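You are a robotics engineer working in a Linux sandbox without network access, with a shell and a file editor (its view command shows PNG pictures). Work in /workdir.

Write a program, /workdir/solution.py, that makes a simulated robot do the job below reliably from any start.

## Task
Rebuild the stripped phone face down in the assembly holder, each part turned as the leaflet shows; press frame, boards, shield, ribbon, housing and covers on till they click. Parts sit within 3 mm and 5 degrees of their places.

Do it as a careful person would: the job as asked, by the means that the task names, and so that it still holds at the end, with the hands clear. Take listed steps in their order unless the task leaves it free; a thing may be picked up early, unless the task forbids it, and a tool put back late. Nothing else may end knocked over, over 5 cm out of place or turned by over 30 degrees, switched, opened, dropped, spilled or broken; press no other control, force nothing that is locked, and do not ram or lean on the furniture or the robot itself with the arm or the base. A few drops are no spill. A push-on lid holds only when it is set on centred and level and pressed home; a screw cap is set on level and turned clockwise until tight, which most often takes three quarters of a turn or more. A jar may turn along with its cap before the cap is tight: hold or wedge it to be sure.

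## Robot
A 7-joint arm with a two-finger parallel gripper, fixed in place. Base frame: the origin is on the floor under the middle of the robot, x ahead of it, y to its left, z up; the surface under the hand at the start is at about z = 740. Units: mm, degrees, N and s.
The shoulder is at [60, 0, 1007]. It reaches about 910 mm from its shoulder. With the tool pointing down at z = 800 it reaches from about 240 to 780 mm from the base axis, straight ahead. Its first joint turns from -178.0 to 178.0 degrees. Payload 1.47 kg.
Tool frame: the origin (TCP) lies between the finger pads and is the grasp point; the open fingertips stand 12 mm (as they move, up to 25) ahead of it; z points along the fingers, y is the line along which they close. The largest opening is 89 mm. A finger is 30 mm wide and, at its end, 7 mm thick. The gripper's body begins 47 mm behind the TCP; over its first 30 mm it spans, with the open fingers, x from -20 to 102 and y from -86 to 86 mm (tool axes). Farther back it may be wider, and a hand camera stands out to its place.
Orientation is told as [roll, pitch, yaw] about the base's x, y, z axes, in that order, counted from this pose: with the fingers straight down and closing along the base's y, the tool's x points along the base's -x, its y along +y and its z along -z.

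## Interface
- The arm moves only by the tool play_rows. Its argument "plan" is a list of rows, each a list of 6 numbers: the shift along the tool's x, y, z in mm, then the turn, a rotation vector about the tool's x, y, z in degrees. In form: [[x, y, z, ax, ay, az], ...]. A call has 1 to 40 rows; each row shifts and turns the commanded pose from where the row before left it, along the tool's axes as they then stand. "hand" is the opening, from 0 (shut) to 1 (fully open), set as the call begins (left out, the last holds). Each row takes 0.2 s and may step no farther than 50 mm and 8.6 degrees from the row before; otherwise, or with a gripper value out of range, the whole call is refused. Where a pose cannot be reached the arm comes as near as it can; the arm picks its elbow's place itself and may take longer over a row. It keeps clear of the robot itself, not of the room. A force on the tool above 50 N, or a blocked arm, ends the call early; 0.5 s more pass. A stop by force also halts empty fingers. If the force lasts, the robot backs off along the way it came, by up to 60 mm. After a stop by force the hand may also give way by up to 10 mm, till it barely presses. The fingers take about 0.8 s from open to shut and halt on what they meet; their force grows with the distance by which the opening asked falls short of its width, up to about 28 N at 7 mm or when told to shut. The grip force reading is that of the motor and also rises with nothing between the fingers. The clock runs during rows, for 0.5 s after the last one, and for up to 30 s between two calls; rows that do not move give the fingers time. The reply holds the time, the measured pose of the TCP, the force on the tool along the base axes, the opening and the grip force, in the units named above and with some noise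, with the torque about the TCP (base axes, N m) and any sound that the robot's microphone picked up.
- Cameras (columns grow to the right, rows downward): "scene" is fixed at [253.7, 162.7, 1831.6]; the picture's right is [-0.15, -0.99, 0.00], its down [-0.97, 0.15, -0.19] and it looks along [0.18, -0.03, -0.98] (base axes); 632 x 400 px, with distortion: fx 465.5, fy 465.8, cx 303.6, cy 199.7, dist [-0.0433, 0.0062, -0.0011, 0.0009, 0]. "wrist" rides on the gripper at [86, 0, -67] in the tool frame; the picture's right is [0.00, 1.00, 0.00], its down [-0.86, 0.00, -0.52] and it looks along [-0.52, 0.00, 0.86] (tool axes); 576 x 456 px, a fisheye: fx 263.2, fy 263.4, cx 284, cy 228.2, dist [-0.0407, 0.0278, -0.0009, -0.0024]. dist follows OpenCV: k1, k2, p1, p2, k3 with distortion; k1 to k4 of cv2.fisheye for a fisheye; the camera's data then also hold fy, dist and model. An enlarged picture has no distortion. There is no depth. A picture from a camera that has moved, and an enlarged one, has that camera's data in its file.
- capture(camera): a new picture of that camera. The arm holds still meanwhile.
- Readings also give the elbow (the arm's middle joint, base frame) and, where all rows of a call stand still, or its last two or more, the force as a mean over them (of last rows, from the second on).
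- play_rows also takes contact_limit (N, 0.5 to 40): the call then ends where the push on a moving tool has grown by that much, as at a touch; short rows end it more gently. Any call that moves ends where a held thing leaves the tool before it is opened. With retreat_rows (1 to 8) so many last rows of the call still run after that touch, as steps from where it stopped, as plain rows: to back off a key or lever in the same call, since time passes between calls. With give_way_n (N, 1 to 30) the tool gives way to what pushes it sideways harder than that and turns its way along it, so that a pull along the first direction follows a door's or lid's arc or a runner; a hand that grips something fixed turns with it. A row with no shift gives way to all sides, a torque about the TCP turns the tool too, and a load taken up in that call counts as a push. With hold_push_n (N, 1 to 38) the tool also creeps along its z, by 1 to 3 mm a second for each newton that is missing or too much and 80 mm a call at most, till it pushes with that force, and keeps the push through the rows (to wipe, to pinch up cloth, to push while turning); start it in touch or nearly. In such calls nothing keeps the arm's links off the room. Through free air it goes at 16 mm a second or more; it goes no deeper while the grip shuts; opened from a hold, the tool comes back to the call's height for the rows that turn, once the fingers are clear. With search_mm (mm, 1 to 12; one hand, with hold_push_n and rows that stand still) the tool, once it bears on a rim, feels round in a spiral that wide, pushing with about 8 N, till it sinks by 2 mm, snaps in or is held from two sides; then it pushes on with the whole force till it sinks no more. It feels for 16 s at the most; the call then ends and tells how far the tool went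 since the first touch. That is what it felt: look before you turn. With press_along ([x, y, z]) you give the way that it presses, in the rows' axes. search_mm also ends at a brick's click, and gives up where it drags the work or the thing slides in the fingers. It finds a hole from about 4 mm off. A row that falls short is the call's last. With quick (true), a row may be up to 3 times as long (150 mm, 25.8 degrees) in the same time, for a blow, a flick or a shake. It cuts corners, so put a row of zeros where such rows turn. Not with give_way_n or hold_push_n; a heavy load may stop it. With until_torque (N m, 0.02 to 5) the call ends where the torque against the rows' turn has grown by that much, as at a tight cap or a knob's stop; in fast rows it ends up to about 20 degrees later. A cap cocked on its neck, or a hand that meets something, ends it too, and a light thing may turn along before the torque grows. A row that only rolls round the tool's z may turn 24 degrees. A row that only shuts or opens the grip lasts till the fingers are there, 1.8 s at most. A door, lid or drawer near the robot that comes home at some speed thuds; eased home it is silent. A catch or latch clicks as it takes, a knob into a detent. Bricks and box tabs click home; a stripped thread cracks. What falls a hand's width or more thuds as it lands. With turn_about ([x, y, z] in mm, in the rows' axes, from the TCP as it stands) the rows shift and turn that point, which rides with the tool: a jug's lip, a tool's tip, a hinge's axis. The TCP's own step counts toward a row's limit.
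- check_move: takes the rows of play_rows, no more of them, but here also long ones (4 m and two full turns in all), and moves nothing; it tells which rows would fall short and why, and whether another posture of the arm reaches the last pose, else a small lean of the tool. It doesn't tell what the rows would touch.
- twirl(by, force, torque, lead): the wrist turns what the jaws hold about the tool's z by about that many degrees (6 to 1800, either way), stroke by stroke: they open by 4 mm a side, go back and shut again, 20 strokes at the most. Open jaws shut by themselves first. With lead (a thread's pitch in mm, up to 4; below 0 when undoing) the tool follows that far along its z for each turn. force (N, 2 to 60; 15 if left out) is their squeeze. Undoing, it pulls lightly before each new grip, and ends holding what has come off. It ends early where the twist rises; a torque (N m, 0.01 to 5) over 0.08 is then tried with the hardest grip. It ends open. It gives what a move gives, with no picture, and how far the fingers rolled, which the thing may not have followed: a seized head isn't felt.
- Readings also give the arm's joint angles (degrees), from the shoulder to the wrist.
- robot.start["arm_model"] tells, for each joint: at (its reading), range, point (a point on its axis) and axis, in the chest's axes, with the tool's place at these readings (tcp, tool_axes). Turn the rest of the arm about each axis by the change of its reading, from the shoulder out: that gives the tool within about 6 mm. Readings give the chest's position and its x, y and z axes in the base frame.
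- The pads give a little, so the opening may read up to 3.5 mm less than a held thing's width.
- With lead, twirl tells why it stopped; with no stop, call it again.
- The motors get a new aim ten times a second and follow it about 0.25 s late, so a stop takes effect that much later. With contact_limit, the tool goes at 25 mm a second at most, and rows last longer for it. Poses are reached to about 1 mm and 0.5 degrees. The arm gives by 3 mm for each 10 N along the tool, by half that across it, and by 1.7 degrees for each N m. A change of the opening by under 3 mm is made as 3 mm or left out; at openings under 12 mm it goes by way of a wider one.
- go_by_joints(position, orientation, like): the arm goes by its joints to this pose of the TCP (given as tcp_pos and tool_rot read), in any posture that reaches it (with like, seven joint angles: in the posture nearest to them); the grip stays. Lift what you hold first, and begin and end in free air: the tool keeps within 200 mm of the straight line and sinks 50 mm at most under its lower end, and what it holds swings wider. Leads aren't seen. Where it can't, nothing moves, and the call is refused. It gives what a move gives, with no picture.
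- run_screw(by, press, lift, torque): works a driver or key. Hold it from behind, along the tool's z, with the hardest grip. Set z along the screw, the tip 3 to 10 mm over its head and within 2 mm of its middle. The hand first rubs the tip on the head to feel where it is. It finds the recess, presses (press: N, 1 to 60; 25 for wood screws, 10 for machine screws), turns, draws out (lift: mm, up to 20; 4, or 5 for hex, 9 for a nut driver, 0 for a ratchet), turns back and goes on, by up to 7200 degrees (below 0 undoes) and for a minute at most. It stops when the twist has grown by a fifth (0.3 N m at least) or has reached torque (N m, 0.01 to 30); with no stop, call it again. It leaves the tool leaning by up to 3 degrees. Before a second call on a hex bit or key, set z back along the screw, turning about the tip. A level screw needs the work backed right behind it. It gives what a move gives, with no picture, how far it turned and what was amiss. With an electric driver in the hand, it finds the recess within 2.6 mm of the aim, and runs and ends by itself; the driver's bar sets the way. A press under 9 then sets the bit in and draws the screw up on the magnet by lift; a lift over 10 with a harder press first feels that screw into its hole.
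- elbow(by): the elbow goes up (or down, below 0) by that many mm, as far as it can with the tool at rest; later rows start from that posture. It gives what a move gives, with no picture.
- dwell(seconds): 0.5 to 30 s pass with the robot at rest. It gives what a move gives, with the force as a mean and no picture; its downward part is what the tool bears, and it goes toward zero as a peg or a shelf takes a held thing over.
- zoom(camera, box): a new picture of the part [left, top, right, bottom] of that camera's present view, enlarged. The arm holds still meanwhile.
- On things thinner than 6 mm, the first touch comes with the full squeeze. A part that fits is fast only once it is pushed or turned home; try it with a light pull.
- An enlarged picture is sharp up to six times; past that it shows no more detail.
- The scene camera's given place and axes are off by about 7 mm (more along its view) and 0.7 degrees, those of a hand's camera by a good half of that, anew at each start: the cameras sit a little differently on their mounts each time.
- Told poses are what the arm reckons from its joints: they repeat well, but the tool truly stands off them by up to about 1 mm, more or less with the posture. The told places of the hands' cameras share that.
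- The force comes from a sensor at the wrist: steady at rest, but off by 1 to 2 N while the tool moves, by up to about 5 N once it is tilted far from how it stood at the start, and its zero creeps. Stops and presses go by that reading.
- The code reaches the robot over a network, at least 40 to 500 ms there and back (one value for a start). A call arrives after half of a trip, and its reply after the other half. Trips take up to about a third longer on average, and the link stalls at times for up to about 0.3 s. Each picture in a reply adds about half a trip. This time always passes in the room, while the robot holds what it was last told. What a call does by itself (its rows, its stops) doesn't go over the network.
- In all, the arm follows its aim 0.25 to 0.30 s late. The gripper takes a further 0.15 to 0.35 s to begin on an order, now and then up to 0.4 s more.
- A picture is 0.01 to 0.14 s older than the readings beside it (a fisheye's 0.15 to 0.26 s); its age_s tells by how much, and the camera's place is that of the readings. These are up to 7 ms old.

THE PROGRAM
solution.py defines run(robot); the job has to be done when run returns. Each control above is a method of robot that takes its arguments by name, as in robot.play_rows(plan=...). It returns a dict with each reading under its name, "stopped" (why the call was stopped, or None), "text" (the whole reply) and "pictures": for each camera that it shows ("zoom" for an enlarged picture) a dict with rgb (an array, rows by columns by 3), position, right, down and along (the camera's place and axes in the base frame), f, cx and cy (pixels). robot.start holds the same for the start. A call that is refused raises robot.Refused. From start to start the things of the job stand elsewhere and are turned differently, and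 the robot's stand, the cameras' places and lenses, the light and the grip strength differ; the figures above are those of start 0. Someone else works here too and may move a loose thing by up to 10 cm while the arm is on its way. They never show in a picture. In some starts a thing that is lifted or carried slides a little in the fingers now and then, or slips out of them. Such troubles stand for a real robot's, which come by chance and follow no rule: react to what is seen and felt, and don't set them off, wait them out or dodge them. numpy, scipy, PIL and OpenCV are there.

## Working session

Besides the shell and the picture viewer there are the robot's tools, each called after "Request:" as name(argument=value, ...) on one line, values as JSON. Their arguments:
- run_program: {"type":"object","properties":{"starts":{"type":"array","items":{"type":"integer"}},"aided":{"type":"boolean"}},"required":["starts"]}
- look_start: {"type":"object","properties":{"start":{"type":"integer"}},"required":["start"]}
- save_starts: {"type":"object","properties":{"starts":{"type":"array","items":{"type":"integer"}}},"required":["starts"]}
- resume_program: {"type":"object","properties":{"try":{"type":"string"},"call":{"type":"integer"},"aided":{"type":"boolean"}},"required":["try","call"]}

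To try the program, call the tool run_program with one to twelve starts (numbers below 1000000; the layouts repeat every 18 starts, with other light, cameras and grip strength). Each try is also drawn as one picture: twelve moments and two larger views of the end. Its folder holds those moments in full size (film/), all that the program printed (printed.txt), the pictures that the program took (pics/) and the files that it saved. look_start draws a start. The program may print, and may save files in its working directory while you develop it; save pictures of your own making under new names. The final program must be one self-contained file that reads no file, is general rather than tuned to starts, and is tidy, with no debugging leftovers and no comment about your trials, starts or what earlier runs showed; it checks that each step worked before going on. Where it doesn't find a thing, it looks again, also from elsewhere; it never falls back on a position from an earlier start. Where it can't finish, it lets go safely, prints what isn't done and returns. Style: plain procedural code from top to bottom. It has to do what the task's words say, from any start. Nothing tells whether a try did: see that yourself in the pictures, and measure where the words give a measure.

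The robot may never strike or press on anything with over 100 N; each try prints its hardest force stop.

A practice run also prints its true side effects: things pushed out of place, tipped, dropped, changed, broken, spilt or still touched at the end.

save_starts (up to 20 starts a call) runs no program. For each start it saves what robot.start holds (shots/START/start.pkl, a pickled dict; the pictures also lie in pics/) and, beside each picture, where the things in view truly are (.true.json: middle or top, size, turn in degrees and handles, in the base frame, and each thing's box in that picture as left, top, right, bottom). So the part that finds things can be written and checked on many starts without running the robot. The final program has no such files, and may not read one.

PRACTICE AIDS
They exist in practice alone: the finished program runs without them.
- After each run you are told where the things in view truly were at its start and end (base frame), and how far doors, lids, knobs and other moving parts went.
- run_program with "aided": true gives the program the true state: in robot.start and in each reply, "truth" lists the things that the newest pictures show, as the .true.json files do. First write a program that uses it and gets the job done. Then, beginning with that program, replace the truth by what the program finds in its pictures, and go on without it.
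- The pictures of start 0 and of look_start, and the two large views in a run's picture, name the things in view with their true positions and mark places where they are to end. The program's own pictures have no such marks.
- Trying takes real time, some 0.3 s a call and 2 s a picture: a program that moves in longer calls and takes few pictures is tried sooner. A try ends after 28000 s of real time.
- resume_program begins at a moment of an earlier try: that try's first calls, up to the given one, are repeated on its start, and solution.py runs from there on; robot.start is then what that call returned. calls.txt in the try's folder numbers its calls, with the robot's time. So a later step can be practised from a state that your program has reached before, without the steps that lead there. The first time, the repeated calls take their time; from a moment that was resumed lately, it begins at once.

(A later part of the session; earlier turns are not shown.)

Request:
run_program(starts=[100,101,102,103,104,105,106,107,108,109,110,111])

```text
start 100: the program ran to its end; ended at 1440 s after 605 calls; force stops 0; side effects: none; picture: runs/049_start100/film.png
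truly, at the start (base frame, mm): copper backed screen middle [171.0, 606.0, 754.0], turned -35.0 degrees; large camera module middle [288.0, 526.0, 756.0], turned -46.0 degrees; red ear speaker middle [288.0, 465.0, 755.0], turned -46.0 degrees; black loudspeaker middle [197.0, 439.0, 756.0], turned -46.0 degrees; white pouch battery middle [357.0, 211.0, 755.0], turned -67.0 degrees; pocketed middle frame middle [90.0, 664.0, 756.0], turned -35.0 degrees; large teal circuit board middle [480.0, 283.0, 754.0], turned -67.0 degrees; small teal port board middle [434.0, 263.0, 755.0], turned -67.0 degrees; silver shield can middle [228.0, 407.0, 754.0], turned -46.0 degrees; orange ribbon link middle [477.0, 234.0, 753.0], turned -67.0 degrees; black inner housing middle [584.0, 209.0, 752.0], turned -41.0 degrees; steel blue back plate middle [658.0, 143.0, 754.0], turned -41.0 degrees; twin lens cover middle [179.0, 391.0, 755.0], turned -46.0 degrees; small parts rest middle [243.0, 452.0, 746.0], turned -46.0 degrees; circuit rest middle [413.0, 235.0, 746.0], turned -67.0 degrees
truly, at the end (base frame, mm): copper backed screen middle [369.0, 404.0, 759.0], turned -45.0 degrees; pocketed middle frame middle [369.0, 404.0, 763.0], turned -45.0 degrees; black inner housing middle [369.0, 404.0, 767.0], turned -45.0 degrees; steel blue back plate middle [369.0, 404.0, 770.0], turned -45.0 degrees; twin lens cover middle [388.0, 455.0, 771.0], turned -45.0 degrees; small parts rest middle [243.0, 452.0, 746.0], turned -46.0 degrees; phone rebuild leaflet middle [593.0, 595.0, 873.0], turned -63.0 degrees; circuit rest middle [413.0, 235.0, 746.0], turned -67.0 degrees; wide parts rest middle [131.0, 635.0, 746.0], turned -35.0 degrees; wide parts rest middle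 [621.0, 176.0, 746.0], turned -41.0 degrees
The phone is rebuilt.

start 101: the program ran to its end; ended at 1326 s after 550 calls; force stops 0; side effects: none; picture: runs/049_start101/film.png
truly, at the start (base frame, mm): copper backed screen middle [569.0, 329.0, 754.0], turned -92.0 degrees; large camera module middle [576.0, 214.0, 756.0], turned -95.0 degrees; gold camera module middle [573.0, 170.0, 756.0], turned -95.0 degrees; blue selfie camera middle [308.0, 17.0, 743.0], turned -109.0 degrees; red ear speaker middle [531.0, 173.0, 755.0], turned -95.0 degrees; black loudspeaker middle [451.0, 224.0, 756.0], turned -95.0 degrees; yellow headphone jack middle [489.0, 176.0, 756.0], turned -95.0 degrees; white pouch battery middle [426.0, -46.0, 755.0], turned -94.0 degrees; pocketed middle frame middle [572.0, 429.0, 756.0], turned -92.0 degrees; large teal circuit board middle [568.0, -39.0, 754.0], turned -94.0 degrees; small teal port board middle [518.0, -35.0, 755.0], turned -94.0 degrees; silver shield can middle [447.0, 180.0, 754.0], turned -95.0 degrees; orange ribbon link middle [543.0, -81.0, 753.0], turned -94.0 degrees; black inner housing middle [370.0, -172.0, 752.0], turned -86.0 degrees; steel blue back plate middle [377.0, -272.0, 754.0], turned -86.0 degrees; twin lens cover middle [403.0, 205.0, 755.0], turned -95.0 degrees
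truly, at the end (base frame, mm): copper backed screen middle [497.0, 75.0, 759.0], turned -90.0 degrees; pocketed middle frame middle [497.0, 75.0, 763.0], turned -90.0 degrees; black inner housing middle [497.0, 75.0, 767.0], turned -90.0 degrees; steel blue back plate middle [497.0, 75.0, 770.0], turned -90.0 degrees; twin lens cover middle [547.0, 97.0, 771.0], turned -90.0 degrees; small parts rest middle [491.0, 198.0, 746.0], turned -95.0 degrees; phone rebuild leaflet middle [751.0, 31.0, 873.0], turned -91.0 degrees; circuit rest middle [487.0, -50.0, 746.0], turned -94.0 degrees; wide parts rest middle [571.0, 379.0, 746.0], turned -92.0 degrees; wide parts rest middle [374.0, -222.0, 746.0], turned -86.0 degrees
The phone is rebuilt.

start 102: the program ran to its end; ended at 1635 s after 605 calls; force stops 0; side effects: none; picture: runs/049_start102/film.png
truly, at the start (base frame, mm): copper backed screen middle [385.0, 610.0, 754.0], turned -10.0 degrees; large camera module middle [491.0, 537.0, 756.0], turned -43.0 degrees; gold camera module middle [523.0, 508.0, 756.0], turned -43.0 degrees; red ear speaker middle [495.0, 477.0, 755.0], turned -43.0 degrees; black loudspeaker middle [406.0, 445.0, 756.0], turned -43.0 degrees; yellow headphone jack middle [466.0, 446.0, 756.0], turned -43.0 degrees; white pouch battery middle [563.0, 206.0, 755.0], turned -51.0 degrees; pocketed middle frame middle [287.0, 626.0, 756.0], turned -10.0 degrees; large teal circuit board middle [661.0, 309.0, 754.0], turned -51.0 degrees; small teal port board middle [622.0, 278.0, 755.0], turned -51.0 degrees; silver shield can middle [438.0, 415.0, 754.0], turned -43.0 degrees; orange ribbon link middle [672.0, 261.0, 753.0], turned -51.0 degrees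; black inner housing middle [689.0, 118.0, 752.0], turned -65.0 degrees; steel blue back plate middle [730.0, 27.0, 754.0], turned -65.0 degrees; twin lens cover middle [391.0, 396.0, 755.0], turned -43.0 degrees; circuit rest middle [610.0, 245.0, 746.0], turned -51.0 degrees
truly, at the end (base frame, mm): copper backed screen middle [546.0, 369.0, 759.0], turned -45.0 degrees; pocketed middle frame middle [546.0, 369.0, 763.0], turned -45.0 degrees; black inner housing middle [546.0, 369.0, 767.0], turned -45.0 degrees; steel blue back plate middle [546.0, 369.0, 770.0], turned -45.0 degrees; twin lens cover middle [565.0, 420.0, 771.0], turned -45.0 degrees; phone rebuild leaflet middle [764.0, 500.0, 873.0], turned -51.0 degrees; small parts rest middle [450.0, 461.0, 746.0], turned -43.0 degrees; circuit rest middle [610.0, 245.0, 746.0], turned -51.0 degrees; wide parts rest middle [336.0, 618.0, 746.0], turned -10.0 degrees; wide parts rest middle [709.0, 73.0, 746.0], turned -65.0 degrees
The phone is rebuilt.

start 103: the program ran to its end; ended at 1449 s after 615 calls; force stops 0; side effects: none; picture: runs/049_start103/film.png
truly, at the start (base frame, mm): copper backed screen middle [173.0, 560.0, 754.0], turned -49.0 degrees; large camera module middle [293.0, 531.0, 756.0], turned -43.0 degrees; gold camera module middle [325.0, 501.0, 756.0], turned -43.0 degrees; red ear speaker middle [297.0, 470.0, 755.0], turned -43.0 degrees; black loudspeaker middle [207.0, 439.0, 756.0], turned -43.0 degrees; yellow headphone jack middle [268.0, 439.0, 756.0], turned -43.0 degrees; white pouch battery middle [422.0, 176.0, 755.0], turned -45.0 degrees; pocketed middle frame middle [107.0, 636.0, 756.0], turned -49.0 degrees; large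 teal circuit board middle [509.0, 288.0, 754.0], turned -45.0 degrees; small teal port board middle [474.0, 253.0, 755.0], turned -45.0 degrees; silver shield can middle [240.0, 409.0, 754.0], turned -43.0 degrees; orange ribbon link middle [524.0, 242.0, 753.0], turned -45.0 degrees; black inner housing middle [543.0, 120.0, 752.0], turned -47.0 degrees; steel blue back plate middle [611.0, 47.0, 754.0], turned -47.0 degrees; twin lens cover middle [192.0, 390.0, 755.0], turned -43.0 degrees; small parts rest middle [252.0, 454.0, 746.0], turned -43.0 degrees
truly, at the end (base frame, mm): copper backed screen middle [404.0, 369.0, 759.0], turned -45.0 degrees; pocketed middle frame middle [404.0, 369.0, 763.0], turned -45.0 degrees; black inner housing middle [404.0, 369.0, 767.0], turned -45.0 degrees; steel blue back plate middle [404.0, 369.0, 770.0], turned -45.0 degrees; twin lens cover middle [424.0, 420.0, 771.0], turned -45.0 degrees; phone rebuild leaflet middle [585.0, 581.0, 873.0], turned -35.0 degrees; small parts rest middle [252.0, 454.0, 746.0], turned -43.0 degrees; circuit rest middle [465.0, 219.0, 746.0], turned -45.0 degrees; wide parts rest middle [140.0, 598.0, 746.0], turned -49.0 degrees; wide parts rest middle [577.0, 83.0, 746.0], turned -47.0 degrees
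The phone is rebuilt.

start 104: the program ran to its end; ended at 1641 s after 637 calls; force stops 0; side effects: none; picture: runs/049_start104/film.png
truly, at the start (base frame, mm): copper backed screen middle [397.0, 212.0, 754.0], turned -113.0 degrees; large camera module middle [528.0, 86.0, 756.0], turned -94.0 degrees; gold camera module middle [525.0, 42.0, 756.0], turned -94.0 degrees; red ear speaker middle [483.0, 45.0, 755.0], turned -94.0 degrees; round vibration motor middle [445.0, 92.0, 755.0], turned -94.0 degrees; black loudspeaker middle [403.0, 95.0, 756.0], turned -94.0 degrees; yellow headphone jack middle [442.0, 48.0, 756.0], turned -94.0 degrees; white pouch battery middle [363.0, -213.0, 755.0], turned -88.0 degrees; pocketed middle frame middle [435.0, 305.0, 756.0], turned -113.0 degrees; large teal circuit board middle [503.0, -191.0, 754.0], turned -88.0 degrees; small teal port board middle [453.0, -193.0, 755.0], turned -88.0 degrees; silver shield can middle [400.0, 51.0, 754.0], turned -94.0 degrees; orange ribbon link middle [483.0, -236.0, 753.0], turned -88.0 degrees; black inner housing middle [345.0, -316.0, 752.0], turned -95.0 degrees; steel blue back plate middle [337.0, -416.0, 754.0], turned -95.0 degrees; twin lens cover middle [355.0, 76.0, 755.0], turned -94.0 degrees
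truly, at the end (base frame, mm): copper backed screen middle [447.0, -75.0, 759.0], turned -90.0 degrees; pocketed middle frame middle [447.0, -75.0, 763.0], turned -90.0 degrees; black inner housing middle [447.0, -75.0, 767.0], turned -90.0 degrees; steel blue back plate middle [447.0, -75.0, 770.0], turned -89.0 degrees; twin lens cover middle [496.0, -52.0, 771.0], turned -89.0 degrees; small parts rest middle [444.0, 70.0, 746.0], turned -94.0 degrees; circuit rest middle [424.0, -212.0, 746.0], turned -88.0 degrees; phone rebuild leaflet middle [745.0, -78.0, 873.0], turned -80.0 degrees; wide parts rest middle [416.0, 259.0, 746.0], turned -113.0 degrees; wide parts rest middle [341.0, -366.0, 746.0], turned -95.0 degrees
The phone is rebuilt.

start 105: the program ran to its end; ended at 1657 s after 650 calls; force stops 0; side effects: none; picture: runs/049_start105/film.png
truly, at the start (base frame, mm): copper backed screen middle [260.0, 438.0, 754.0], turned -47.0 degrees; large camera module middle [484.0, 530.0, 756.0], turned -48.0 degrees; gold camera module middle [513.0, 497.0, 756.0], turned -48.0 degrees; red ear speaker middle [482.0, 469.0, 755.0], turned -48.0 degrees; black loudspeaker middle [390.0, 445.0, 756.0], turned -48.0 degrees; white pouch battery middle [567.0, 215.0, 755.0], turned -50.0 degrees; pocketed middle frame middle [192.0, 511.0, 756.0], turned -47.0 degrees; large teal circuit board middle [663.0, 320.0, 754.0], turned -50.0 degrees; small teal port board middle [625.0, 288.0, 755.0], turned -50.0 degrees; silver shield can middle [420.0, 413.0, 754.0], turned -48.0 degrees; orange ribbon link middle [674.0, 272.0, 753.0], turned -50.0 degrees; black inner housing middle [634.0, 112.0, 752.0], turned -50.0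 degrees; steel blue back plate middle [698.0, 35.0, 754.0], turned -50.0 degrees; twin lens cover middle [371.0, 398.0, 755.0], turned -48.0 degrees; yellow port brush middle [23.0, 610.0, 770.0], turned -45.0 degrees; green swab tube middle [-27.0, 666.0, 773.0], turned -45.0 degrees
truly, at the end (base frame, mm): copper backed screen middle [510.0, 333.0, 759.0], turned -45.0 degrees; pocketed middle frame middle [510.0, 333.0, 763.0], turned -45.0 degrees; black inner housing middle [510.0, 333.0, 767.0], turned -45.0 degrees; steel blue back plate middle [510.0, 333.0, 770.0], turned -45.0 degrees; twin lens cover middle [530.0, 384.0, 771.0], turned -44.0 degrees; small parts rest middle [436.0, 457.0, 746.0], turned -48.0 degrees; phone rebuild leaflet middle [694.0, 542.0, 873.0], turned -49.0 degrees; circuit rest middle [614.0, 255.0, 746.0], turned -50.0 degrees; wide parts rest middle [226.0, 475.0, 746.0], turned -47.0 degrees; wide parts rest middle [666.0, 73.0, 746.0], turned -50.0 degrees
The phone is rebuilt.

start 106: the program ran to its end; ended at 1558 s after 650 calls; force stops 0; side effects: none; picture: runs/049_start106/film.png
truly, at the start (base frame, mm): copper backed screen middle [451.0, 295.0, 754.0], turned -121.0 degrees; large camera module middle [557.0, 183.0, 756.0], turned -92.0 degrees; gold camera module middle [556.0, 139.0, 756.0], turned -92.0 degrees; blue selfie camera middle [485.0, -72.0, 744.0], turned 59.0 degrees; red ear speaker middle [514.0, 140.0, 755.0], turned -92.0 degrees; round vibration motor middle [473.0, 185.0, 755.0], turned -92.0 degrees; black loudspeaker middle [431.0, 187.0, 756.0], turned -92.0 degrees; yellow headphone jack middle [472.0, 141.0, 756.0], turned -92.0 degrees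; white pouch battery middle [436.0, -117.0, 755.0], turned -90.0 degrees; pocketed middle frame middle [503.0, 381.0, 756.0], turned -121.0 degrees; large teal circuit board middle [577.0, -99.0, 754.0], turned -90.0 degrees; small teal port board middle [527.0, -99.0, 755.0], turned -90.0 degrees; silver shield can middle [430.0, 143.0, 754.0], turned -92.0 degrees; orange ribbon link middle [555.0, -143.0, 753.0], turned -90.0 degrees; black inner housing middle [462.0, -244.0, 752.0], turned -123.0 degrees; steel blue back plate middle [408.0, -328.0, 754.0], turned -123.0 degrees
truly, at the end (base frame, mm): copper backed screen middle [497.0, 25.0, 759.0], turned -90.0 degrees; pocketed middle frame middle [497.0, 25.0, 763.0], turned -90.0 degrees; black inner housing middle [497.0, 25.0, 767.0], turned -90.0 degrees; steel blue back plate middle [497.0, 25.0, 770.0], turned -90.0 degrees; twin lens cover middle [546.0, 48.0, 771.0], turned -89.0 degrees; small parts rest middle [473.0, 163.0, 746.0], turned -92.0 degrees; phone rebuild leaflet middle [772.0, 109.0, 873.0], turned -80.0 degrees; circuit rest middle [497.0, -117.0, 746.0], turned -90.0 degrees; wide parts rest middle [477.0, 338.0, 746.0], turned -121.0 degrees; wide parts rest middle [435.0, -286.0, 746.0], turned -123.0 degrees
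The phone is rebuilt.

start 107: the program ran to its end; ended at 1327 s after 565 calls; force stops 0; side effects: none; picture: runs/049_start107/film.png
truly, at the start (base frame, mm): copper backed screen middle [387.0, 275.0, 754.0], turned -113.0 degrees; large camera module middle [485.0, 151.0, 756.0], turned -93.0 degrees; gold camera module middle [483.0, 107.0, 756.0], turned -93.0 degrees; blue selfie camera middle [315.0, -62.0, 743.0], turned -157.0 degrees; red ear speaker middle [441.0, 109.0, 755.0], turned -93.0 degrees; black loudspeaker middle [359.0, 158.0, 756.0], turned -93.0 degrees; yellow headphone jack middle [399.0, 112.0, 756.0], turned -93.0 degrees; white pouch battery middle [324.0, -151.0, 755.0], turned -95.0 degrees; pocketed middle frame middle [426.0, 367.0, 756.0], turned -113.0 degrees; large teal circuit board middle [466.0, -146.0, 754.0], turned -95.0 degrees; small teal port board middle [416.0, -142.0, 755.0], turned -95.0 degrees; silver shield can middle [357.0, 114.0, 754.0], turned -93.0 degrees; orange ribbon link middle [440.0, -188.0, 753.0], turned -95.0 degrees; black inner housing middle [390.0, -294.0, 752.0], turned -89.0 degrees; steel blue back plate middle [391.0, -394.0, 754.0], turned -89.0 degrees; twin lens cover middle [312.0, 139.0, 755.0], turned -93.0 degrees
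truly, at the end (base frame, mm): copper backed screen middle [447.0, -25.0, 759.0], turned -90.0 degrees; pocketed middle frame middle [447.0, -25.0, 763.0], turned -90.0 degrees; black inner housing middle [447.0, -25.0, 767.0], turned -90.0 degrees; steel blue back plate middle [447.0, -25.0, 770.0], turned -89.0 degrees; twin lens cover middle [496.0, -2.0, 771.0], turned -88.0 degrees; phone rebuild leaflet middle [706.0, 51.0, 873.0], turned -91.0 degrees; small parts rest middle [400.0, 134.0, 746.0], turned -93.0 degrees; circuit rest middle [385.0, -157.0, 746.0], turned -95.0 degrees; wide parts rest middle [406.0, 321.0, 746.0], turned -113.0 degrees; wide parts rest middle [390.0, -344.0, 746.0], turned -89.0 degrees
The phone is rebuilt.

start 108: the program ran to its end; ended at 1294 s after 582 calls; force stops 0; side effects: none; picture: runs/049_start108/film.png
truly, at the start (base frame, mm): copper backed screen middle [428.0, 358.0, 754.0], turned -92.0 degrees; large camera module middle [623.0, 205.0, 756.0], turned -105.0 degrees; gold camera module middle [611.0, 162.0, 756.0], turned -105.0 degrees; blue selfie camera middle [378.0, 92.0, 743.0], turned 2.0 degrees; red ear speaker middle [571.0, 173.0, 755.0], turned -105.0 degrees; black loudspeaker middle [502.0, 238.0, 756.0], turned -105.0 degrees; yellow headphone jack middle [530.0, 184.0, 756.0], turned -105.0 degrees; white pouch battery middle [360.0, -98.0, 755.0], turned -71.0 degrees; pocketed middle frame middle [431.0, 458.0, 756.0], turned -92.0 degrees; large teal circuit board middle [487.0, -35.0, 754.0], turned -71.0 degrees; small teal port board middle [440.0, -51.0, 755.0], turned -71.0 degrees; silver shield can middle [490.0, 195.0, 754.0], turned -105.0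 degrees; orange ribbon link middle [481.0, -84.0, 753.0], turned -71.0 degrees; black inner housing middle [516.0, -210.0, 752.0], turned -89.0 degrees; steel blue back plate middle [517.0, -310.0, 754.0], turned -89.0 degrees; twin lens cover middle [451.0, 229.0, 755.0], turned -105.0 degrees
truly, at the end (base frame, mm): copper backed screen middle [497.0, 75.0, 759.0], turned -90.0 degrees; pocketed middle frame middle [497.0, 75.0, 763.0], turned -90.0 degrees; black inner housing middle [497.0, 75.0, 767.0], turned -90.0 degrees; steel blue back plate middle [497.0, 75.0, 770.0], turned -90.0 degrees; twin lens cover middle [547.0, 97.0, 771.0], turned -89.0 degrees; small parts rest middle [536.0, 206.0, 746.0], turned -105.0 degrees; phone rebuild leaflet middle [798.0, 48.0, 873.0], turned -88.0 degrees; circuit rest middle [418.0, -78.0, 746.0], turned -71.0 degrees; wide parts rest middle [429.0, 408.0, 746.0], turned -92.0 degrees; wide parts rest middle [517.0, -260.0, 746.0], turned -89.0 degrees
The phone is rebuilt.

start 109: the program ran to its end; ended at 1374 s after 573 calls; force stops 0; side effects: none; picture: runs/049_start109/film.png
truly, at the start (base frame, mm): copper backed screen middle [530.0, 261.0, 754.0], turned -94.0 degrees; large camera module middle [437.0, 166.0, 756.0], turned -76.0 degrees; gold camera module middle [447.0, 124.0, 756.0], turned -76.0 degrees; red ear speaker middle [406.0, 114.0, 755.0], turned -76.0 degrees; black loudspeaker middle [314.0, 137.0, 756.0], turned -76.0 degrees; yellow headphone jack middle [365.0, 104.0, 756.0], turned -76.0 degrees; white pouch battery middle [379.0, -163.0, 755.0], turned -77.0 degrees; pocketed middle frame middle [537.0, 361.0, 756.0], turned -94.0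 degrees; large teal circuit board middle [513.0, -114.0, 754.0], turned -77.0 degrees; small teal port board middle [464.0, -125.0, 755.0], turned -77.0 degrees; silver shield can middle [325.0, 94.0, 754.0], turned -76.0 degrees; orange ribbon link middle [501.0, -162.0, 753.0], turned -77.0 degrees; black inner housing middle [467.0, -274.0, 752.0], turned -96.0 degrees; steel blue back plate middle [457.0, -373.0, 754.0], turned -96.0 degrees; twin lens cover middle [275.0, 105.0, 755.0], turned -76.0 degrees; wide parts rest middle [462.0, -323.0, 746.0], turned -96.0 degrees
truly, at the end (base frame, mm): copper backed screen middle [447.0, -25.0, 759.0], turned -90.0 degrees; pocketed middle frame middle [447.0, -25.0, 763.0], turned -90.0 degrees; black inner housing middle [447.0, -25.0, 767.0], turned -90.0 degrees; steel blue back plate middle [447.0, -25.0, 770.0], turned -90.0 degrees; twin lens cover middle [497.0, -3.0, 771.0], turned -90.0 degrees; phone rebuild leaflet middle [706.0, -47.0, 873.0], turned -95.0 degrees; circuit rest middle [439.0, -149.0, 746.0], turned -77.0 degrees; small parts rest middle [360.0, 125.0, 746.0], turned -76.0 degrees; wide parts rest middle [533.0, 311.0, 746.0], turned -94.0 degrees; wide parts rest middle [462.0, -323.0, 746.0], turned -96.0 degrees
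The phone is rebuilt.

start 110: the program ran to its end; ended at 1322 s after 564 calls; force stops 0; side effects: none; picture: runs/049_start110/film.png
truly, at the start (base frame, mm): copper backed screen middle [439.0, 365.0, 754.0], turned -109.0 degrees; large camera module middle [462.0, 228.0, 756.0], turned -94.0 degrees; gold camera module middle [460.0, 184.0, 756.0], turned -94.0 degrees; red ear speaker middle [418.0, 187.0, 755.0], turned -94.0 degrees; round vibration motor middle [379.0, 234.0, 755.0], turned -94.0 degrees; black loudspeaker middle [337.0, 237.0, 756.0], turned -94.0 degrees; yellow headphone jack middle [376.0, 190.0, 756.0], turned -94.0 degrees; white pouch battery middle [362.0, -93.0, 755.0], turned -86.0 degrees; pocketed middle frame middle [470.0, 460.0, 756.0], turned -109.0 degrees; large teal circuit board middle [502.0, -66.0, 754.0], turned -86.0 degrees; small teal port board middle [452.0, -69.0, 755.0], turned -86.0 degrees; silver shield can middle [334.0, 193.0, 754.0], turned -94.0 degrees; orange ribbon link middle [482.0, -112.0, 753.0], turned -86.0 degrees; black inner housing middle [392.0, -209.0, 752.0], turned -82.0 degrees; steel blue back plate middle [406.0, -308.0, 754.0], turned -82.0 degrees; twin lens cover middle [289.0, 218.0, 755.0], turned -94.0 degrees
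truly, at the end (base frame, mm): copper backed screen middle [447.0, 75.0, 759.0], turned -90.0 degrees; pocketed middle frame middle [447.0, 75.0, 763.0], turned -90.0 degrees; black inner housing middle [447.0, 75.0, 767.0], turned -90.0 degrees; steel blue back plate middle [447.0, 75.0, 770.0], turned -90.0 degrees; twin lens cover middle [497.0, 97.0, 771.0], turned -90.0 degrees; small parts rest middle [377.0, 212.0, 746.0], turned -94.0 degrees; phone rebuild leaflet middle [728.0, 179.0, 873.0], turned -101.0 degrees; circuit rest middle [423.0, -89.0, 746.0], turned -86.0 degrees; wide parts rest middle [455.0, 413.0, 746.0], turned -109.0 degrees; wide parts rest middle [399.0, -259.0, 746.0], turned -82.0 degrees
The phone is rebuilt.

start 111: the program ran to its end; ended at 1352 s after 601 calls; force stops 0; side effects: none; picture: runs/049_start111/film.png
truly, at the start (base frame, mm): copper backed screen middle [218.0, 535.0, 754.0], turned -36.0 degrees; large camera module middle [319.0, 507.0, 756.0], turned -43.0 degrees; gold camera module middle [351.0, 477.0, 756.0], turned -43.0 degrees; blue selfie camera middle [198.0, 563.0, 757.0], turned -96.0 degrees; red ear speaker middle [322.0, 446.0, 755.0], turned -43.0 degrees; round vibration motor middle [262.0, 446.0, 755.0], turned -43.0 degrees; black loudspeaker middle [233.0, 415.0, 756.0], turned -43.0 degrees; yellow headphone jack middle [294.0, 416.0, 756.0], turned -43.0 degrees; white pouch battery middle [441.0, 218.0, 755.0], turned -41.0 degrees; pocketed middle frame middle [137.0, 594.0, 756.0], turned -36.0 degrees; large teal circuit board middle [520.0, 336.0, 754.0], turned -41.0 degrees; small teal port board middle [487.0, 299.0, 755.0], turned -41.0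 degrees; silver shield can middle [265.0, 385.0, 754.0], turned -43.0 degrees; orange ribbon link middle [539.0, 291.0, 753.0], turned -41.0 degrees; black inner housing middle [544.0, 154.0, 752.0], turned -34.0 degrees; steel blue back plate middle [627.0, 98.0, 754.0], turned -34.0 degrees
truly, at the end (base frame, mm): copper backed screen middle [404.0, 369.0, 759.0], turned -45.0 degrees; pocketed middle frame middle [404.0, 369.0, 763.0], turned -45.0 degrees; black inner housing middle [404.0, 369.0, 767.0], turned -45.0 degrees; steel blue back plate middle [404.0, 369.0, 770.0], turned -45.0 degrees; twin lens cover middle [424.0, 420.0, 771.0], turned -45.0 degrees; small parts rest middle [278.0, 431.0, 746.0], turned -43.0 degrees; circuit rest middle [481.0, 264.0, 746.0], turned -41.0 degrees; phone rebuild leaflet middle [662.0, 466.0, 873.0], turned -39.0 degrees; wide parts rest middle [177.0, 565.0, 746.0], turned -36.0 degrees; wide parts rest middle [585.0, 126.0, 746.0], turned -34.0 degrees
The phone is rebuilt.
```

```bash
cd /workdir/work; python3 fin.py; cp final.py ../solution.py; cd ..; python3 -c "import solution"; wc -l solution.py; grep -n "job.log\|imwrite\|open(\|truth\|pickle" solution.py | head; python3 work/dn.py 049 | head -32
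```

```text
1685 lines
1684 solution.py
screen           n 12 bad 0  drop 0.4..9.6  err sd 0.24 0.21 [((0, 0), 12)]
frame            n 12 bad 0  drop 3.5..6.4  err sd 0.24 0.19 [((0, 0), 12)]
large board      n 12 bad 1  drop 4.5..7.0  err sd 0.17 0.23 [((0, 0), 8), ((90, 0), 4)]
      49_start107 [0.0, 0.0, -4.81, 90.0, 0.0] [-0.0, 0.26, 2.45, -0.02, 0.4, -1.4] [-2.05, -0.04, 2.04, 0.57, 1.3, 0.0]
small board      n 12 bad 0  drop 5.4..7.1  err sd 0.13 0.21 [((0, 0), 12)]
gold camera      n 12 bad 0  drop 3.2..3.9  err sd 0.11 0.11 [((0, 0), 11), ((90, 0), 1)]
large camera     n 12 bad 0  drop 3.3..4.0  err sd 0.10 0.08 [((0, 0), 12)]
ear speaker      n 12 bad 0  drop 3.3..5.0  err sd 0.09 0.10 [((0, 0), 12)]
selfie camera    n 12 bad 0  drop 4.8..7.3  err sd 0.06 0.13 [((0, 0), 9), ((90, 1), 3)]
vibration motor  n 12 bad 0  drop 2.9..3.6  err sd 0.08 0.07 [((0, 0), 12)]
loudspeaker      n 12 bad 1  drop 2.4..3.4  err sd 0.13 0.07 [((0, 0), 12)]
      49_start102 [0.0, 7.0, -4.5, 0.0, 0.0] [-0.11, 0.0, 3.22, -0.02, -0.7, 0.2] [-0.05, 0.02, 0.61, -0.08, 8.7, 0.2]
headphone jack   n 12 bad 1  drop 5.0..5.7  err sd 0.06 0.08 [((0, 0), 12)]
      49_start103 [0.0, 7.0, -4.5, 0.0, 0.0] [-0.07, 0.11, 4.67, 0.05, -0.1, -0.5] [0.68, -0.51, -0.27, 0.28, -0.3, -4.7]
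battery          n 12 bad 0  drop 4.1..5.7  err sd 0.12 0.28 [((0, 0), 12)]
shield           n 12 bad 0  drop 4.8..6.1  err sd 0.23 0.17 [((0, 0), 12)]
ribbon           n 12 bad 0  drop 6.0..6.9  err sd 0.22 0.22 [((0, 0), 12)]
housing          n 12 bad 1  drop 2.2..4.1  err sd 0.23 0.22 [((0, 0), 12)]
      49_start105 [0.0, 0.0, -8.0, 0.0, 0.0] [-0.05, -0.28, 4.04, -0.07, -0.1, -0.3] [9, 9, 9, 9, 9, 9]
back plate       n 12 bad 0  drop 4.1..7.8  err sd 0.14 0.29 [((0, 0), 11), ((0, 1), 1)]
lens cover       n 12 bad 0  drop 4.1..5.3  err sd 0.18 0.19 [((0, 0), 12)]

screen           down mean [0.03 0.05] placed mean [ 0.01 -0.07] sd [0.27 0.13] range [-0.41 -0.32] [0.35 0.14] corr 0.67 0.18 yaw sd 0.1
frame            down mean [ 0.07 -0.02] placed mean [ 0.   -0.07] sd [0.13 0.15] range [-0.35 -0.27] [0.21 0.16] corr 0.20 0.16 yaw sd 0.1
large board      down mean [0.05 0.05] placed mean [0.03 0.  ] sd [0.1  0.19] range [-0.16 -0.38] [0.21 0.26] corr 0.02 -0.04 yaw sd 0.3
small board      down mean [ 0.05 -0.12] placed mean [0.06 0.03] sd [0.09 0.18] range [-0.04 -0.31] [0.31 0.37] corr 0.45 -0.19 yaw sd 0.7
gold camera      down mean [0.04 0.  ] placed mean [-0.03 -0.01] sd [0.16 0.24] range [-0.29 -0.41] [0.27 0.39] corr 0.46 0.09 yaw sd 0.1
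large camera     down mean [ 0.02 -0.04] placed mean [-0.09 -0.12] sd [0.16 0.15] range [-0.45 -0.39] [0.14 0.19] corr 0.70 -0.39 yaw sd 0.4
ear speaker      down mean [-0.05  0.02] placed mean [-0.01  0.02] sd [0.22 0.25] range [-0.31 -0.42] [0.3  0.41] corr 0.59 -0.06 yaw sd 0.6
selfie camera    down mean [ 0.06 -0.01] placed mean [-0.18  0.03] sd [0.27 0.28] range [-0.54 -0.45] [0.35 0.62] corr 0.13 -0.34 yaw sd 0.2
vibration motor  down mean [0.03 0.02] placed mean [0.08 0.05] sd [0.19 0.23] range [-0.18 -0.35] [0.43 0.44] corr 0.31 0.23 yaw sd 0.2
loudspeaker      down mean [-0.03  0.01] placed mean [ 0.08 -0.01] sd [0.21 0.25] range [-0.29 -0.45] [0.4  0.43] corr -0.36 -0.06 yaw sd 0.6
```

```bash
cd /workdir; sed -n 1,420p solution.py
```

```text
"""Rebuilds the stripped phone in the assembly holder, part by part, as the leaflet shows.

Poses are 4 x 4 matrices in the base frame (mm, degrees). A part's frame lies in the middle of its
top face, with y toward the phone's top end. The hand's frame lies at the TCP, with x along the
line on which the fingers close, y toward the wrist camera and z up.
"""
from itertools import product
from types import SimpleNamespace

import cv2
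import numpy as np
from scipy.spatial.transform import Rotation

TABLE = 740.0
SHOULDER = np.array([60.0, 0.0])
TOOL_DOWN = np.diag([-1.0, 1.0, -1.0])
HAND_TO_TOOL = np.array([[0, 1, 0, 0], [1, 0, 0, 0], [0, 0, -1, 0], [0, 0, 0, 1.0]])
FULL_OPENING = 89.0
# How far the fingertips stand ahead of the TCP at each opening.
LEAD = np.array([(0, 24.6), (5.6, 25.0), (11.9, 25.4), (19.9, 25.55), (30.4, 25.1), (45.5, 23.8),
                 (60.9, 21.5), (72.8, 18.5), (89.2, 12.6)])
KNUCKLE_HEIGHT = 8.5
FIRM_DEPTH = 6.5
PAD_HEIGHT = 8.0
REST_HEIGHT = 5.4
PEDESTAL_HEIGHT = 13.0
GROUND_REACH = 130


class Trouble(Exception):
    """A step can't be finished."""


# ---------------------------------------------------------------- geometry

def altered(thing, **changes):
    return SimpleNamespace(**{**vars(thing), **changes})


def pose(x=0.0, y=0.0, z=0.0, yaw=0.0, pitch=0.0, roll=0.0):
    out = np.eye(4)
    out[:3, :3] = Rotation.from_euler("xyz", [pitch, roll, yaw], degrees=True).as_matrix()
    out[:3, 3] = x, y, z
    return out


def nudge(six):
    """The pose of a small shift (mm) and turn (rotation vector, radians)."""
    out = np.eye(4)
    out[:3, :3] = Rotation.from_rotvec(six[3:]).as_matrix()
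    out[:3, 3] = six[:3]
    return out


def turn_of(frame):
    return Rotation.from_matrix(frame[:3, :3]).as_rotvec()


def inverse(frame):
    return np.linalg.inv(frame)


def apply(frame, points):
    return np.asarray(points, float) @ frame[:3, :3].T + frame[:3, 3]


def wrap(angle, period=360.0):
    return (angle + period / 2) % period - period / 2


def yaw_of(frame):
    return np.degrees(np.arctan2(frame[1, 0], frame[0, 0]))


def level(frame):
    return pose(*frame[:3, 3], yaw_of(frame))


def at_height(frame, z):
    out = frame.copy()
    out[2, 3] = z
    return out


def raised(frame, by):
    return at_height(frame, frame[2, 3] + by)


def apart(a, b):
    """The level distance between two poses."""
    return float(np.linalg.norm(a[:2, 3] - b[:2, 3]))


def corners(xs, ys, zs):
    return np.array([(x, y, z) for x in xs for y in ys for z in zs], float)


def polar(frame):
    """Bearing and distance from the shoulder, and the hand's twist from camera outward."""
    dx, dy = frame[:2, 3] - SHOULDER
    bearing = np.degrees(np.arctan2(dy, dx))
    return bearing, np.hypot(dx, dy), wrap(yaw_of(frame) + 90 - bearing)


def from_polar(bearing, radius, twist, z):
    x, y = SHOULDER + radius * np.array([np.cos(np.radians(bearing)), np.sin(np.radians(bearing))])
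    return pose(x, y, z, bearing + twist - 90)


def lead(opening):
    return float(np.interp(opening, LEAD[:, 0], LEAD[:, 1]))


# ---------------------------------------------------------------- the parts

BLACK, DARK, GREY, SILVER = (28, 29, 31), (58, 60, 64), (102, 106, 112), (200, 203, 204)
GOLD, ORANGE, TEAL, BLUE = (210, 170, 85), (225, 130, 45), (50, 150, 178), (38, 58, 140)


def box(colour, x, y, width, length, radius=0.0, z=0.0, wall=0.0):
    """A rounded outline at height z, with a wall down from it outside (> 0) or inside (< 0)."""
    return SimpleNamespace(colour=colour, middle=np.array([x, y], float), radius=radius, z=z, wall=wall,
                           half=np.array([width, length]) / 2)


def disc(colour, x, y, diameter, z=0.0):
    return box(colour, x, y, diameter, diameter, diameter / 2, z)


def lens(y, ring, glass, pupil, z=0.15):
    return [disc(GREY, 0, y, ring, z - 0.05), disc(BLACK, 0, y, glass, z), disc(BLUE, 0, y, pupil, z + 0.05)]


def part(name, colour, size, radius, period, marks, studs=()):
    """A part's looks from above, which repeat each time it turns by period degrees, and its pins."""
    body = box(colour, 0, 0, size[0], size[1], radius, 0.0, size[2])
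    return SimpleNamespace(name=name, size=np.array(size, float), outlines=[body] + marks, period=period,
                           studs=list(studs))


HOLDER = part("assembly holder", DARK, (110, 184, 10), 6, 360, [
    box((230, 190, 40), 0, 85.4, 92, 9, 0, 0.1), box((90, 108, 126), 0, 0, 52, 130, 4, PAD_HEIGHT)], [
    box(DARK, 65.5, 0, 22, 23), box(DARK, -65.5, 0, 22, 23)] + [
    disc(GREY, x * side, y * end, 8, 22.5) for x, y in ((36.3, 27), (14, 74.3)) for side in (-1, 1) for end in (-1, 1)])
SCREEN = part("screen", DARK, (66, 142, 1.6), 8, 360, [
    box(GOLD, 0, -3, 60, 126, 3, 0.2), box(DARK, 0, -56, 30, 24, 1, 0.2), box(GOLD, 0, -56, 14, 6, 0, 0.3),
    disc(BLUE, -2, 64, 6, 0.2)])
POCKETS = [(-22, 59, 14.8, 14.8), (-22, 41, 11.8, 11.8), (-2, 62, 8.8, 8.8), (18, 62, 16.8, 8.8),
           (-20.5, -61.5, 17.8, 11.8), (-6, -60.5, 7.8, 14.8)]
FRAME = part("frame", DARK, (66, 142, 4.3), 8, 360, [
    box(SILVER, 0, 0, 63, 139, 6.5, 0, -1), box(SILVER, 0, -9, 56.8, 66.8, 0.5, -1, -2),
    box(SILVER, 9, 40.5, 42.7, 27.7, 1.2, -1), box(SILVER, 15, -57.5, 30.7, 21.7, 1.2, -1),
    disc(DARK, -24, -49.2, 9.75, -1)] + [box(DARK, *pocket, 0.5, -1) for pocket in POCKETS], [
    disc(GOLD, x, y, 3, 1.3) for x, y in ((-8, 50), (26, 50), (4, -51), (26, -64))])
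LARGE_BOARD = part("large board", TEAL, (42, 27, 1.2), 1, 360, [
    disc(GOLD, -17, 9.5, 4.6), disc(GOLD, 17, 9.5, 4.6), box(DARK, -4, -2, 14, 11, 0, 1.0, 1.0),
    box(DARK, 11.5, 2, 7, 6, 0, 0.75), box(SILVER, 13, -9.5, 9, 4, 0, 0.55)])
SMALL_BOARD = part("small board", TEAL, (30, 21, 1.2), 1, 360, [
    disc(GOLD, -11, 6.5, 4.6), disc(GOLD, 11, -6.5, 4.6), box(SILVER, 7, 7.5, 9, 4, 0, 0.55),
    box(SILVER, -4.4, -7, 8.4, 6.8, 0, 2.7)])
GOLD_CAMERA = part("gold camera", GOLD, (11, 11, 5.75), 0.5, 90, lens(0, 7.7, 5.7, 2.5, 0.27))
LARGE_CAMERA = part("large camera", DARK, (14, 14, 5.8), 0.5, 90, lens(0, 11.2, 8.56, 3.75))
EAR_SPEAKER = part("ear speaker", (170, 50, 47), (16, 8, 4.9), 0.5, 180, [box(DARK, 0, 0, 11, 3, 1.5, 0.05)])
SELFIE_CAMERA = part("selfie camera", BLUE, (8, 8, 5.25), 0.5, 90, [box(GOLD, 0, 0, 4.4, 4.4, 0, 0.05)])
JACK = part("headphone jack", (205, 175, 40), (7, 14, 5.4), 0.5, 180, [
    box((130, 95, 30), x, y, 1.65, 1.65, 0, 0.1) for x in (-2.42, 2.42) for y in (-4, 0, 4)])
LOUDSPEAKER = part("loudspeaker", DARK, (17, 11, 5.2), 0.5, 180, [
    box(SILVER, 0, 0, 13, 7.6, 2.2, 0.1), box(DARK, 0, 0, 9, 4, 1.7, 0.1)])
MOTOR = part("vibration motor", SILVER, (8.7, 8.7, 4.3), 4.35, 1, [disc((60, 165, 90), 0, 0, 6, 0.1)])
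BATTERY = part("battery", SILVER, (56, 66, 4.9), 1.5, 360, [
    box(DARK, 0, 28, 55, 9, 1, 0.1), box(ORANGE, -16, 29.2, 12, 6.5, 0, 0.2)])
SHIELD = part("shield", SILVER, (19, 16, 2.9), 1, 180, [
    disc(DARK, x, y, 0.85) for x in (-6, 0, 6) for y in (-4.5, 4.5)])
RIBBON = part("ribbon", SILVER, (10, 87, 1.2), 1.2, 180, [box(ORANGE, 0, 0, 10, 75)])
HOUSING = part("housing", DARK, (66, 142, 1.2), 8, 360, [
    box(None, -22, 50, 15, 33, 2.5), box(None, 0, -9.5, 60, 70, 2.5), box(DARK, 12, 48, 26.8, 22.8, 2, 0.1),
    box(DARK, 12, 48, 20.3, 16.3, 1, 0.1), box(GREY, 0, -58, 40, 9, 2, 0.1)])
BACK_PLATE = part("back plate", (97, 131, 162), (66, 142, 1), 8, 360, [box(None, -22, 50, 15, 33, 2.4, 0, -1)])
LENS_COVER = part("lens cover", BLACK, (19, 37, 2.2), 4, 180, lens(9, 11.24, 8.56, 3.75) + lens(-9, 11.24, 8.56, 3.75))


def area(thing):
    return thing.size[0] * thing.size[1]


def skew(thing, frame):
    """How much higher a part's highest corner lies than its middle."""
    return np.abs(frame[2, :2]) @ thing.size[:2] / 2


def is_tilted(thing, frame):
    return skew(thing, frame) > 0.6 or frame[2, 2] < np.cos(np.radians(4.5))


def is_small(thing):
    return thing.size.max() < 20


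def stage(thing, on, x, y, top, press=()):
    """A part's place: by what it is aligned, and where its top lies over the holder's pad.

    press lists the spots at which it is pushed home. The fingertips reach depth below its top:
    not far on a part that goes into a pocket, so that it is let go close over the pocket.
    """
    pocketed = is_small(thing) and not press
    depth = 4.5 if pocketed else 8.0 if on is HOLDER else FIRM_DEPTH
    return SimpleNamespace(part=thing, on=on, seat=pose(x, y, top), press=press, pocketed=pocketed, depth=depth)


DECK = 5.2
STAGES = [
    stage(SCREEN, HOLDER, 0, 0, 1.6),
    stage(FRAME, HOLDER, 0, 0, DECK + 1, [(0, 0)]),
    stage(LARGE_BOARD, FRAME, 9, 40.5, DECK + 1.2, [(-2, 0)]),
    stage(SMALL_BOARD, FRAME, 15, -57.5, DECK + 1.2, [(-4.4, 3.5)]),
    stage(GOLD_CAMERA, FRAME, -22, 41, DECK + 3.8),
    stage(LARGE_CAMERA, FRAME, -22, 59, DECK + 3.8),
    stage(EAR_SPEAKER, FRAME, 18, 62, DECK + 2.9),
    stage(SELFIE_CAMERA, FRAME, -2, 62, DECK + 3.4),
    stage(MOTOR, FRAME, -24, -49.2, DECK + 2.9),
    stage(LOUDSPEAKER, FRAME, -20.5, -61.5, DECK + 3.2),
    stage(JACK, FRAME, -6, -60.5, DECK + 3.4),
    stage(BATTERY, FRAME, 0, -9, DECK + 2.9),
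    stage(SHIELD, FRAME, 5, 38.5, DECK + 4.1, [(0, 0)]),
    stage(RIBBON, FRAME, 22, -9.5, DECK + 3.8, [(1.5, 0), (1.5, 36), (1.5, -36)]),
    stage(HOUSING, HOLDER, 0, 0, DECK + 6.1, [(0, 42), (0, -50)]),
    stage(BACK_PLATE, HOLDER, 0, 0, DECK + 7.4, [(0, 0)]),
    stage(LENS_COVER, BACK_PLATE, -22, 50, DECK + 9.7, [(0, 0), (22, -100), (36, 0)]),
]


# ---------------------------------------------------------------- the arm

def listen(job, reply):
    """Counts the clips that hold: each snaps as it takes, and pops where it is levered open again."""
    sounds = reply.get("heard") or ""
    job.clips += sounds.count("snap") - sounds.count("pop")
    return reply


def note(job, reply):
    """Keeps the readings of a reply."""
    tool = np.eye(4)
    tool[:3, :3] = pose(0, 0, 0, *np.array(reply["tool_rot"])[[2, 0, 1]])[:3, :3] @ TOOL_DOWN
    tool[:3, 3] = reply["tcp_pos"] + job.bias
    job.hand = tool @ HAND_TO_TOOL
    job.opening = reply["opening"]
    job.reply = reply
    return listen(job, reply)


def path(start, end, step, turn):
    """Poses from start to end, round the shoulder and never through the wrist's end stop."""
    def numbers(frame):
        return np.r_[polar(frame), frame[2, 3], turn_of(inverse(level(frame)) @ frame)]

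    a, b = numbers(start), numbers(end)
    d = b - a
    length = np.linalg.norm([np.radians(d[0]) * max(a[1], b[1]), d[1], d[3]])
    angle = abs(d[0] + d[2]) + np.degrees(np.linalg.norm(d[4:]))
    count = int(np.ceil(max(length / step, angle / turn, 1e-3)))
    pace = np.ones(count) if count < 3 else np.r_[0.3, 0.7, np.ones(count - 1), 0.7, 0.3]
    stages = [a + d * share for share in np.cumsum(pace) / pace.sum()]
    return [from_polar(*s[:4]) @ nudge(np.r_[0, 0, 0, s[4:]]) for s in stages]


def rows_for(start, poses):
    """The rows that lead through the poses, in the tenths that the arm takes, and where each ends."""
    rows, ends = [], [start]
    for target in poses:
        step = HAND_TO_TOOL @ inverse(ends[-1]) @ target @ HAND_TO_TOOL
        shift, turn = step[:3, 3].round(1), np.degrees(turn_of(step)).round(1)
        rows.append(np.r_[shift, turn].tolist())
        ends.append(ends[-1] @ HAND_TO_TOOL @ nudge(np.r_[shift, np.radians(turn)]) @ HAND_TO_TOOL)
    return rows, ends


def stopping_point(job, ends):
    """Where along the rows the commanded pose was left by a stop."""
    points = [a @ nudge(share * np.r_[(inverse(a) @ b)[:3, 3], turn_of(inverse(a) @ b)])
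              for a, b in zip(ends, ends[1:]) for share in np.linspace(0, 1, 11)]
    nearest = min(points, key=lambda point: np.linalg.norm(point[:3] - job.hand[:3]))
    return nearest if "row's line" in job.reply["stopped"] else job.hand.copy()


def move(job, *targets, step=45.0, turn=8.0, rest=1, opening=None, **options):
    """Takes the hand through the targets. Returns False where it was stopped or fell short."""
    poses, last = [], job.aim
    for target in targets:
        poses += ([last] if poses else []) + path(last, target, step, turn)
        last = target
    poses += [last] * rest
    if opening is not None:
        options["hand"] = float(np.clip(opening / FULL_OPENING, 0, 1))
    for first in range(0, len(poses), 40):
        rows, ends = rows_for(job.aim, poses[first:first + 40])
        if note(job, job.robot.play_rows(plan=rows, **options))["stopped"]:
            job.aim = stopping_point(job, ends)
            return False
        job.aim = ends[-1]
    if np.linalg.norm(job.hand[:3, 3] - job.aim[:3, 3]) > 15:
        job.aim = job.hand.copy()
        return False
    return True


def touch(job, target, force=2.0, step=1.5):
    """Creeps toward the target till the hand meets something. Returns the height there, or None."""
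    move(job, target, step=step, rest=0, contact_limit=force)
    return job.hand[2, 3] if job.reply["stopped"] else None


def take_posture(job, bearing):
    """Goes by the joints to the posture with the elbow up and the wrist midway in its range."""
    tool = from_polar(bearing, 340, 0, TABLE + 330) @ HAND_TO_TOOL
    angles = Rotation.from_matrix(tool[:3, :3] @ TOOL_DOWN).as_euler("xyz", degrees=True)
    note(job, job.robot.go_by_joints(position=(tool[:3, 3] - job.bias).tolist(), orientation=angles.tolist(),
                                     like=[float(bearing), -28, 0, 122, 0, 86, 0]))
    job.aim = job.hand.copy()


# ---------------------------------------------------------------- pictures

def camera_of(picture):
    out = np.eye(4)
    axes = np.stack([picture["right"], picture["down"], picture["along"]], 1)
    out[:3, :3] = Rotation.from_matrix(axes).as_matrix()
    out[:3, 3] = picture["position"]
    return out


def camera_pose(job, view):
    return view.told @ job.mount


def project(job, view, points):
    local = apply(inverse(camera_pose(job, view)), points)
    return view.centre + view.f * local[..., :2] / np.maximum(local[..., 2:], 1.0)


def look(job, points):
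    """An enlarged wrist picture that holds these points, or None where they are out of view."""
    fisheye = job.fisheye
    local = apply(inverse(job.hand @ job.nominal @ job.mount), points)
    off_axis = np.maximum(np.linalg.norm(local[:, :2], axis=1), 1e-6)
    angle = np.arctan2(off_axis, local[:, 2])
    bent = angle * np.polyval(np.r_[fisheye["dist"][::-1], 1], angle ** 2)
    pixels = [fisheye["cx"], fisheye["cy"]] + fisheye["f"] * local[:, :2] * (bent / off_axis)[:, None]
    limit = np.array(fisheye["rgb"].shape[1::-1]) - 1
    low, high = np.clip(pixels.min(0), 0, limit), np.clip(pixels.max(0), 0, limit)
    if (high - low).min() < 4:
        return None
    half = np.maximum((high - low) / 2, [48, 36])
    middle = np.clip((high + low) / 2, half, limit - half)
    window = [int(round(v)) for v in np.r_[middle - half, middle + half]]
    picture = listen(job, job.robot.zoom(camera="wrist", box=window))["pictures"]["zoom"]
    view = SimpleNamespace(rgb=picture["rgb"], told=camera_of(picture), f=picture["f"],
                           centre=np.array([picture["cx"], picture["cy"]]), reading=job.hand.copy(),
                           opening=job.opening)
    view.hand = view.told @ inverse(job.nominal)
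    blot_hand(job, view)
    return view


def match_readings(job, views):
    """Finds the camera's told place on the hand, and the offset of the hand's readings from it."""
    slopes = np.vstack([np.c_[view.reading[:3, :2], np.eye(3)] for view in views])
    gaps = np.concatenate([view.hand[:3, 3] - view.reading[:3, 3] for view in views])
    shift, bias = np.split(np.linalg.lstsq(slopes, gaps, rcond=None)[0], [2])
    job.nominal[:2, 3] += shift
    job.bias += bias
    job.aim[:3, 3] += bias
    job.hand[:3, 3] += bias


def blot(job, view, frame, xs, ys, zs):
    """Marks what a block hides in the picture."""
    pixels = np.clip(project(job, view, apply(frame, corners(xs, ys, zs))), -2e4, 2e4)
    cv2.fillConvexPoly(view.free, cv2.convexHull(pixels.astype(np.int32)), 0)


def blot_hand(job, view):
    view.free = np.ones(view.rgb.shape[:2], np.uint8)
    half, hand = view.opening / 2, view.hand @ pose(job.midline, 0, -lead(view.opening))
    for side in (-1, 1):
        blot(job, view, hand, side * np.array([half - 0.6, half + 8.5]), (-16, 14), (0, 42))
        blot(job, view, hand, side * np.array([half + 5, half + 16]), (-12, 12), (16, 42))
    view.free[max(0, int(view.centre[1] + view.f * np.tan(np.radians(26)))):] = 0


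# ---------------------------------------------------------------- finding a part roughly

def trace(outline, step):
    """Points along a rounded outline, and the outward normals there."""
    radius, inner = outline.radius, outline.half - outline.radius
    points, normals = [], []
    for quarter in range(4):
        normal = np.array([np.cos(quarter * np.pi / 2), np.sin(quarter * np.pi / 2)]).round()
        along = np.array([-normal[1], normal[0]])
        half = max(abs(along) @ inner - 0.2, 0)
        count = int(np.ceil(2 * half / step))
        for share in (np.arange(count) + 0.5) / max(count, 1):
            points.append(normal * (abs(normal) @ inner + radius) + along * half * (2 * share - 1))
            normals.append(normal)
        count = int(np.ceil(np.pi / 2 * radius / step)) if radius > 0.7 or not inner.any() else 0
        for angle in (quarter + (np.arange(count) + 0.5) / max(count, 1)) * np.pi / 2:
            normals.append(np.array([np.cos(angle), np.sin(angle)]))
            points.append(inner * (normal + along) + radius * normals[-1])
    return np.array(points) + outline.middle, np.array(normals)


def edge_model(outlines, step):
    """Rows of point, normal, the side from which it shows (0 for any) and the outline's number."""
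    rows = []
    for number, outline in enumerate(outlines):
        points, normals = trace(outline, step)
        feet = [(outline.z - abs(outline.wall), np.sign(outline.wall))] if outline.wall else []
        for z, side in [(outline.z, 0)] + feet:
            fill = np.ones((len(points), 1))
            rows.append(np.hstack([points, z * fill, normals, 0 * fill, side * fill, number * fill]))
```

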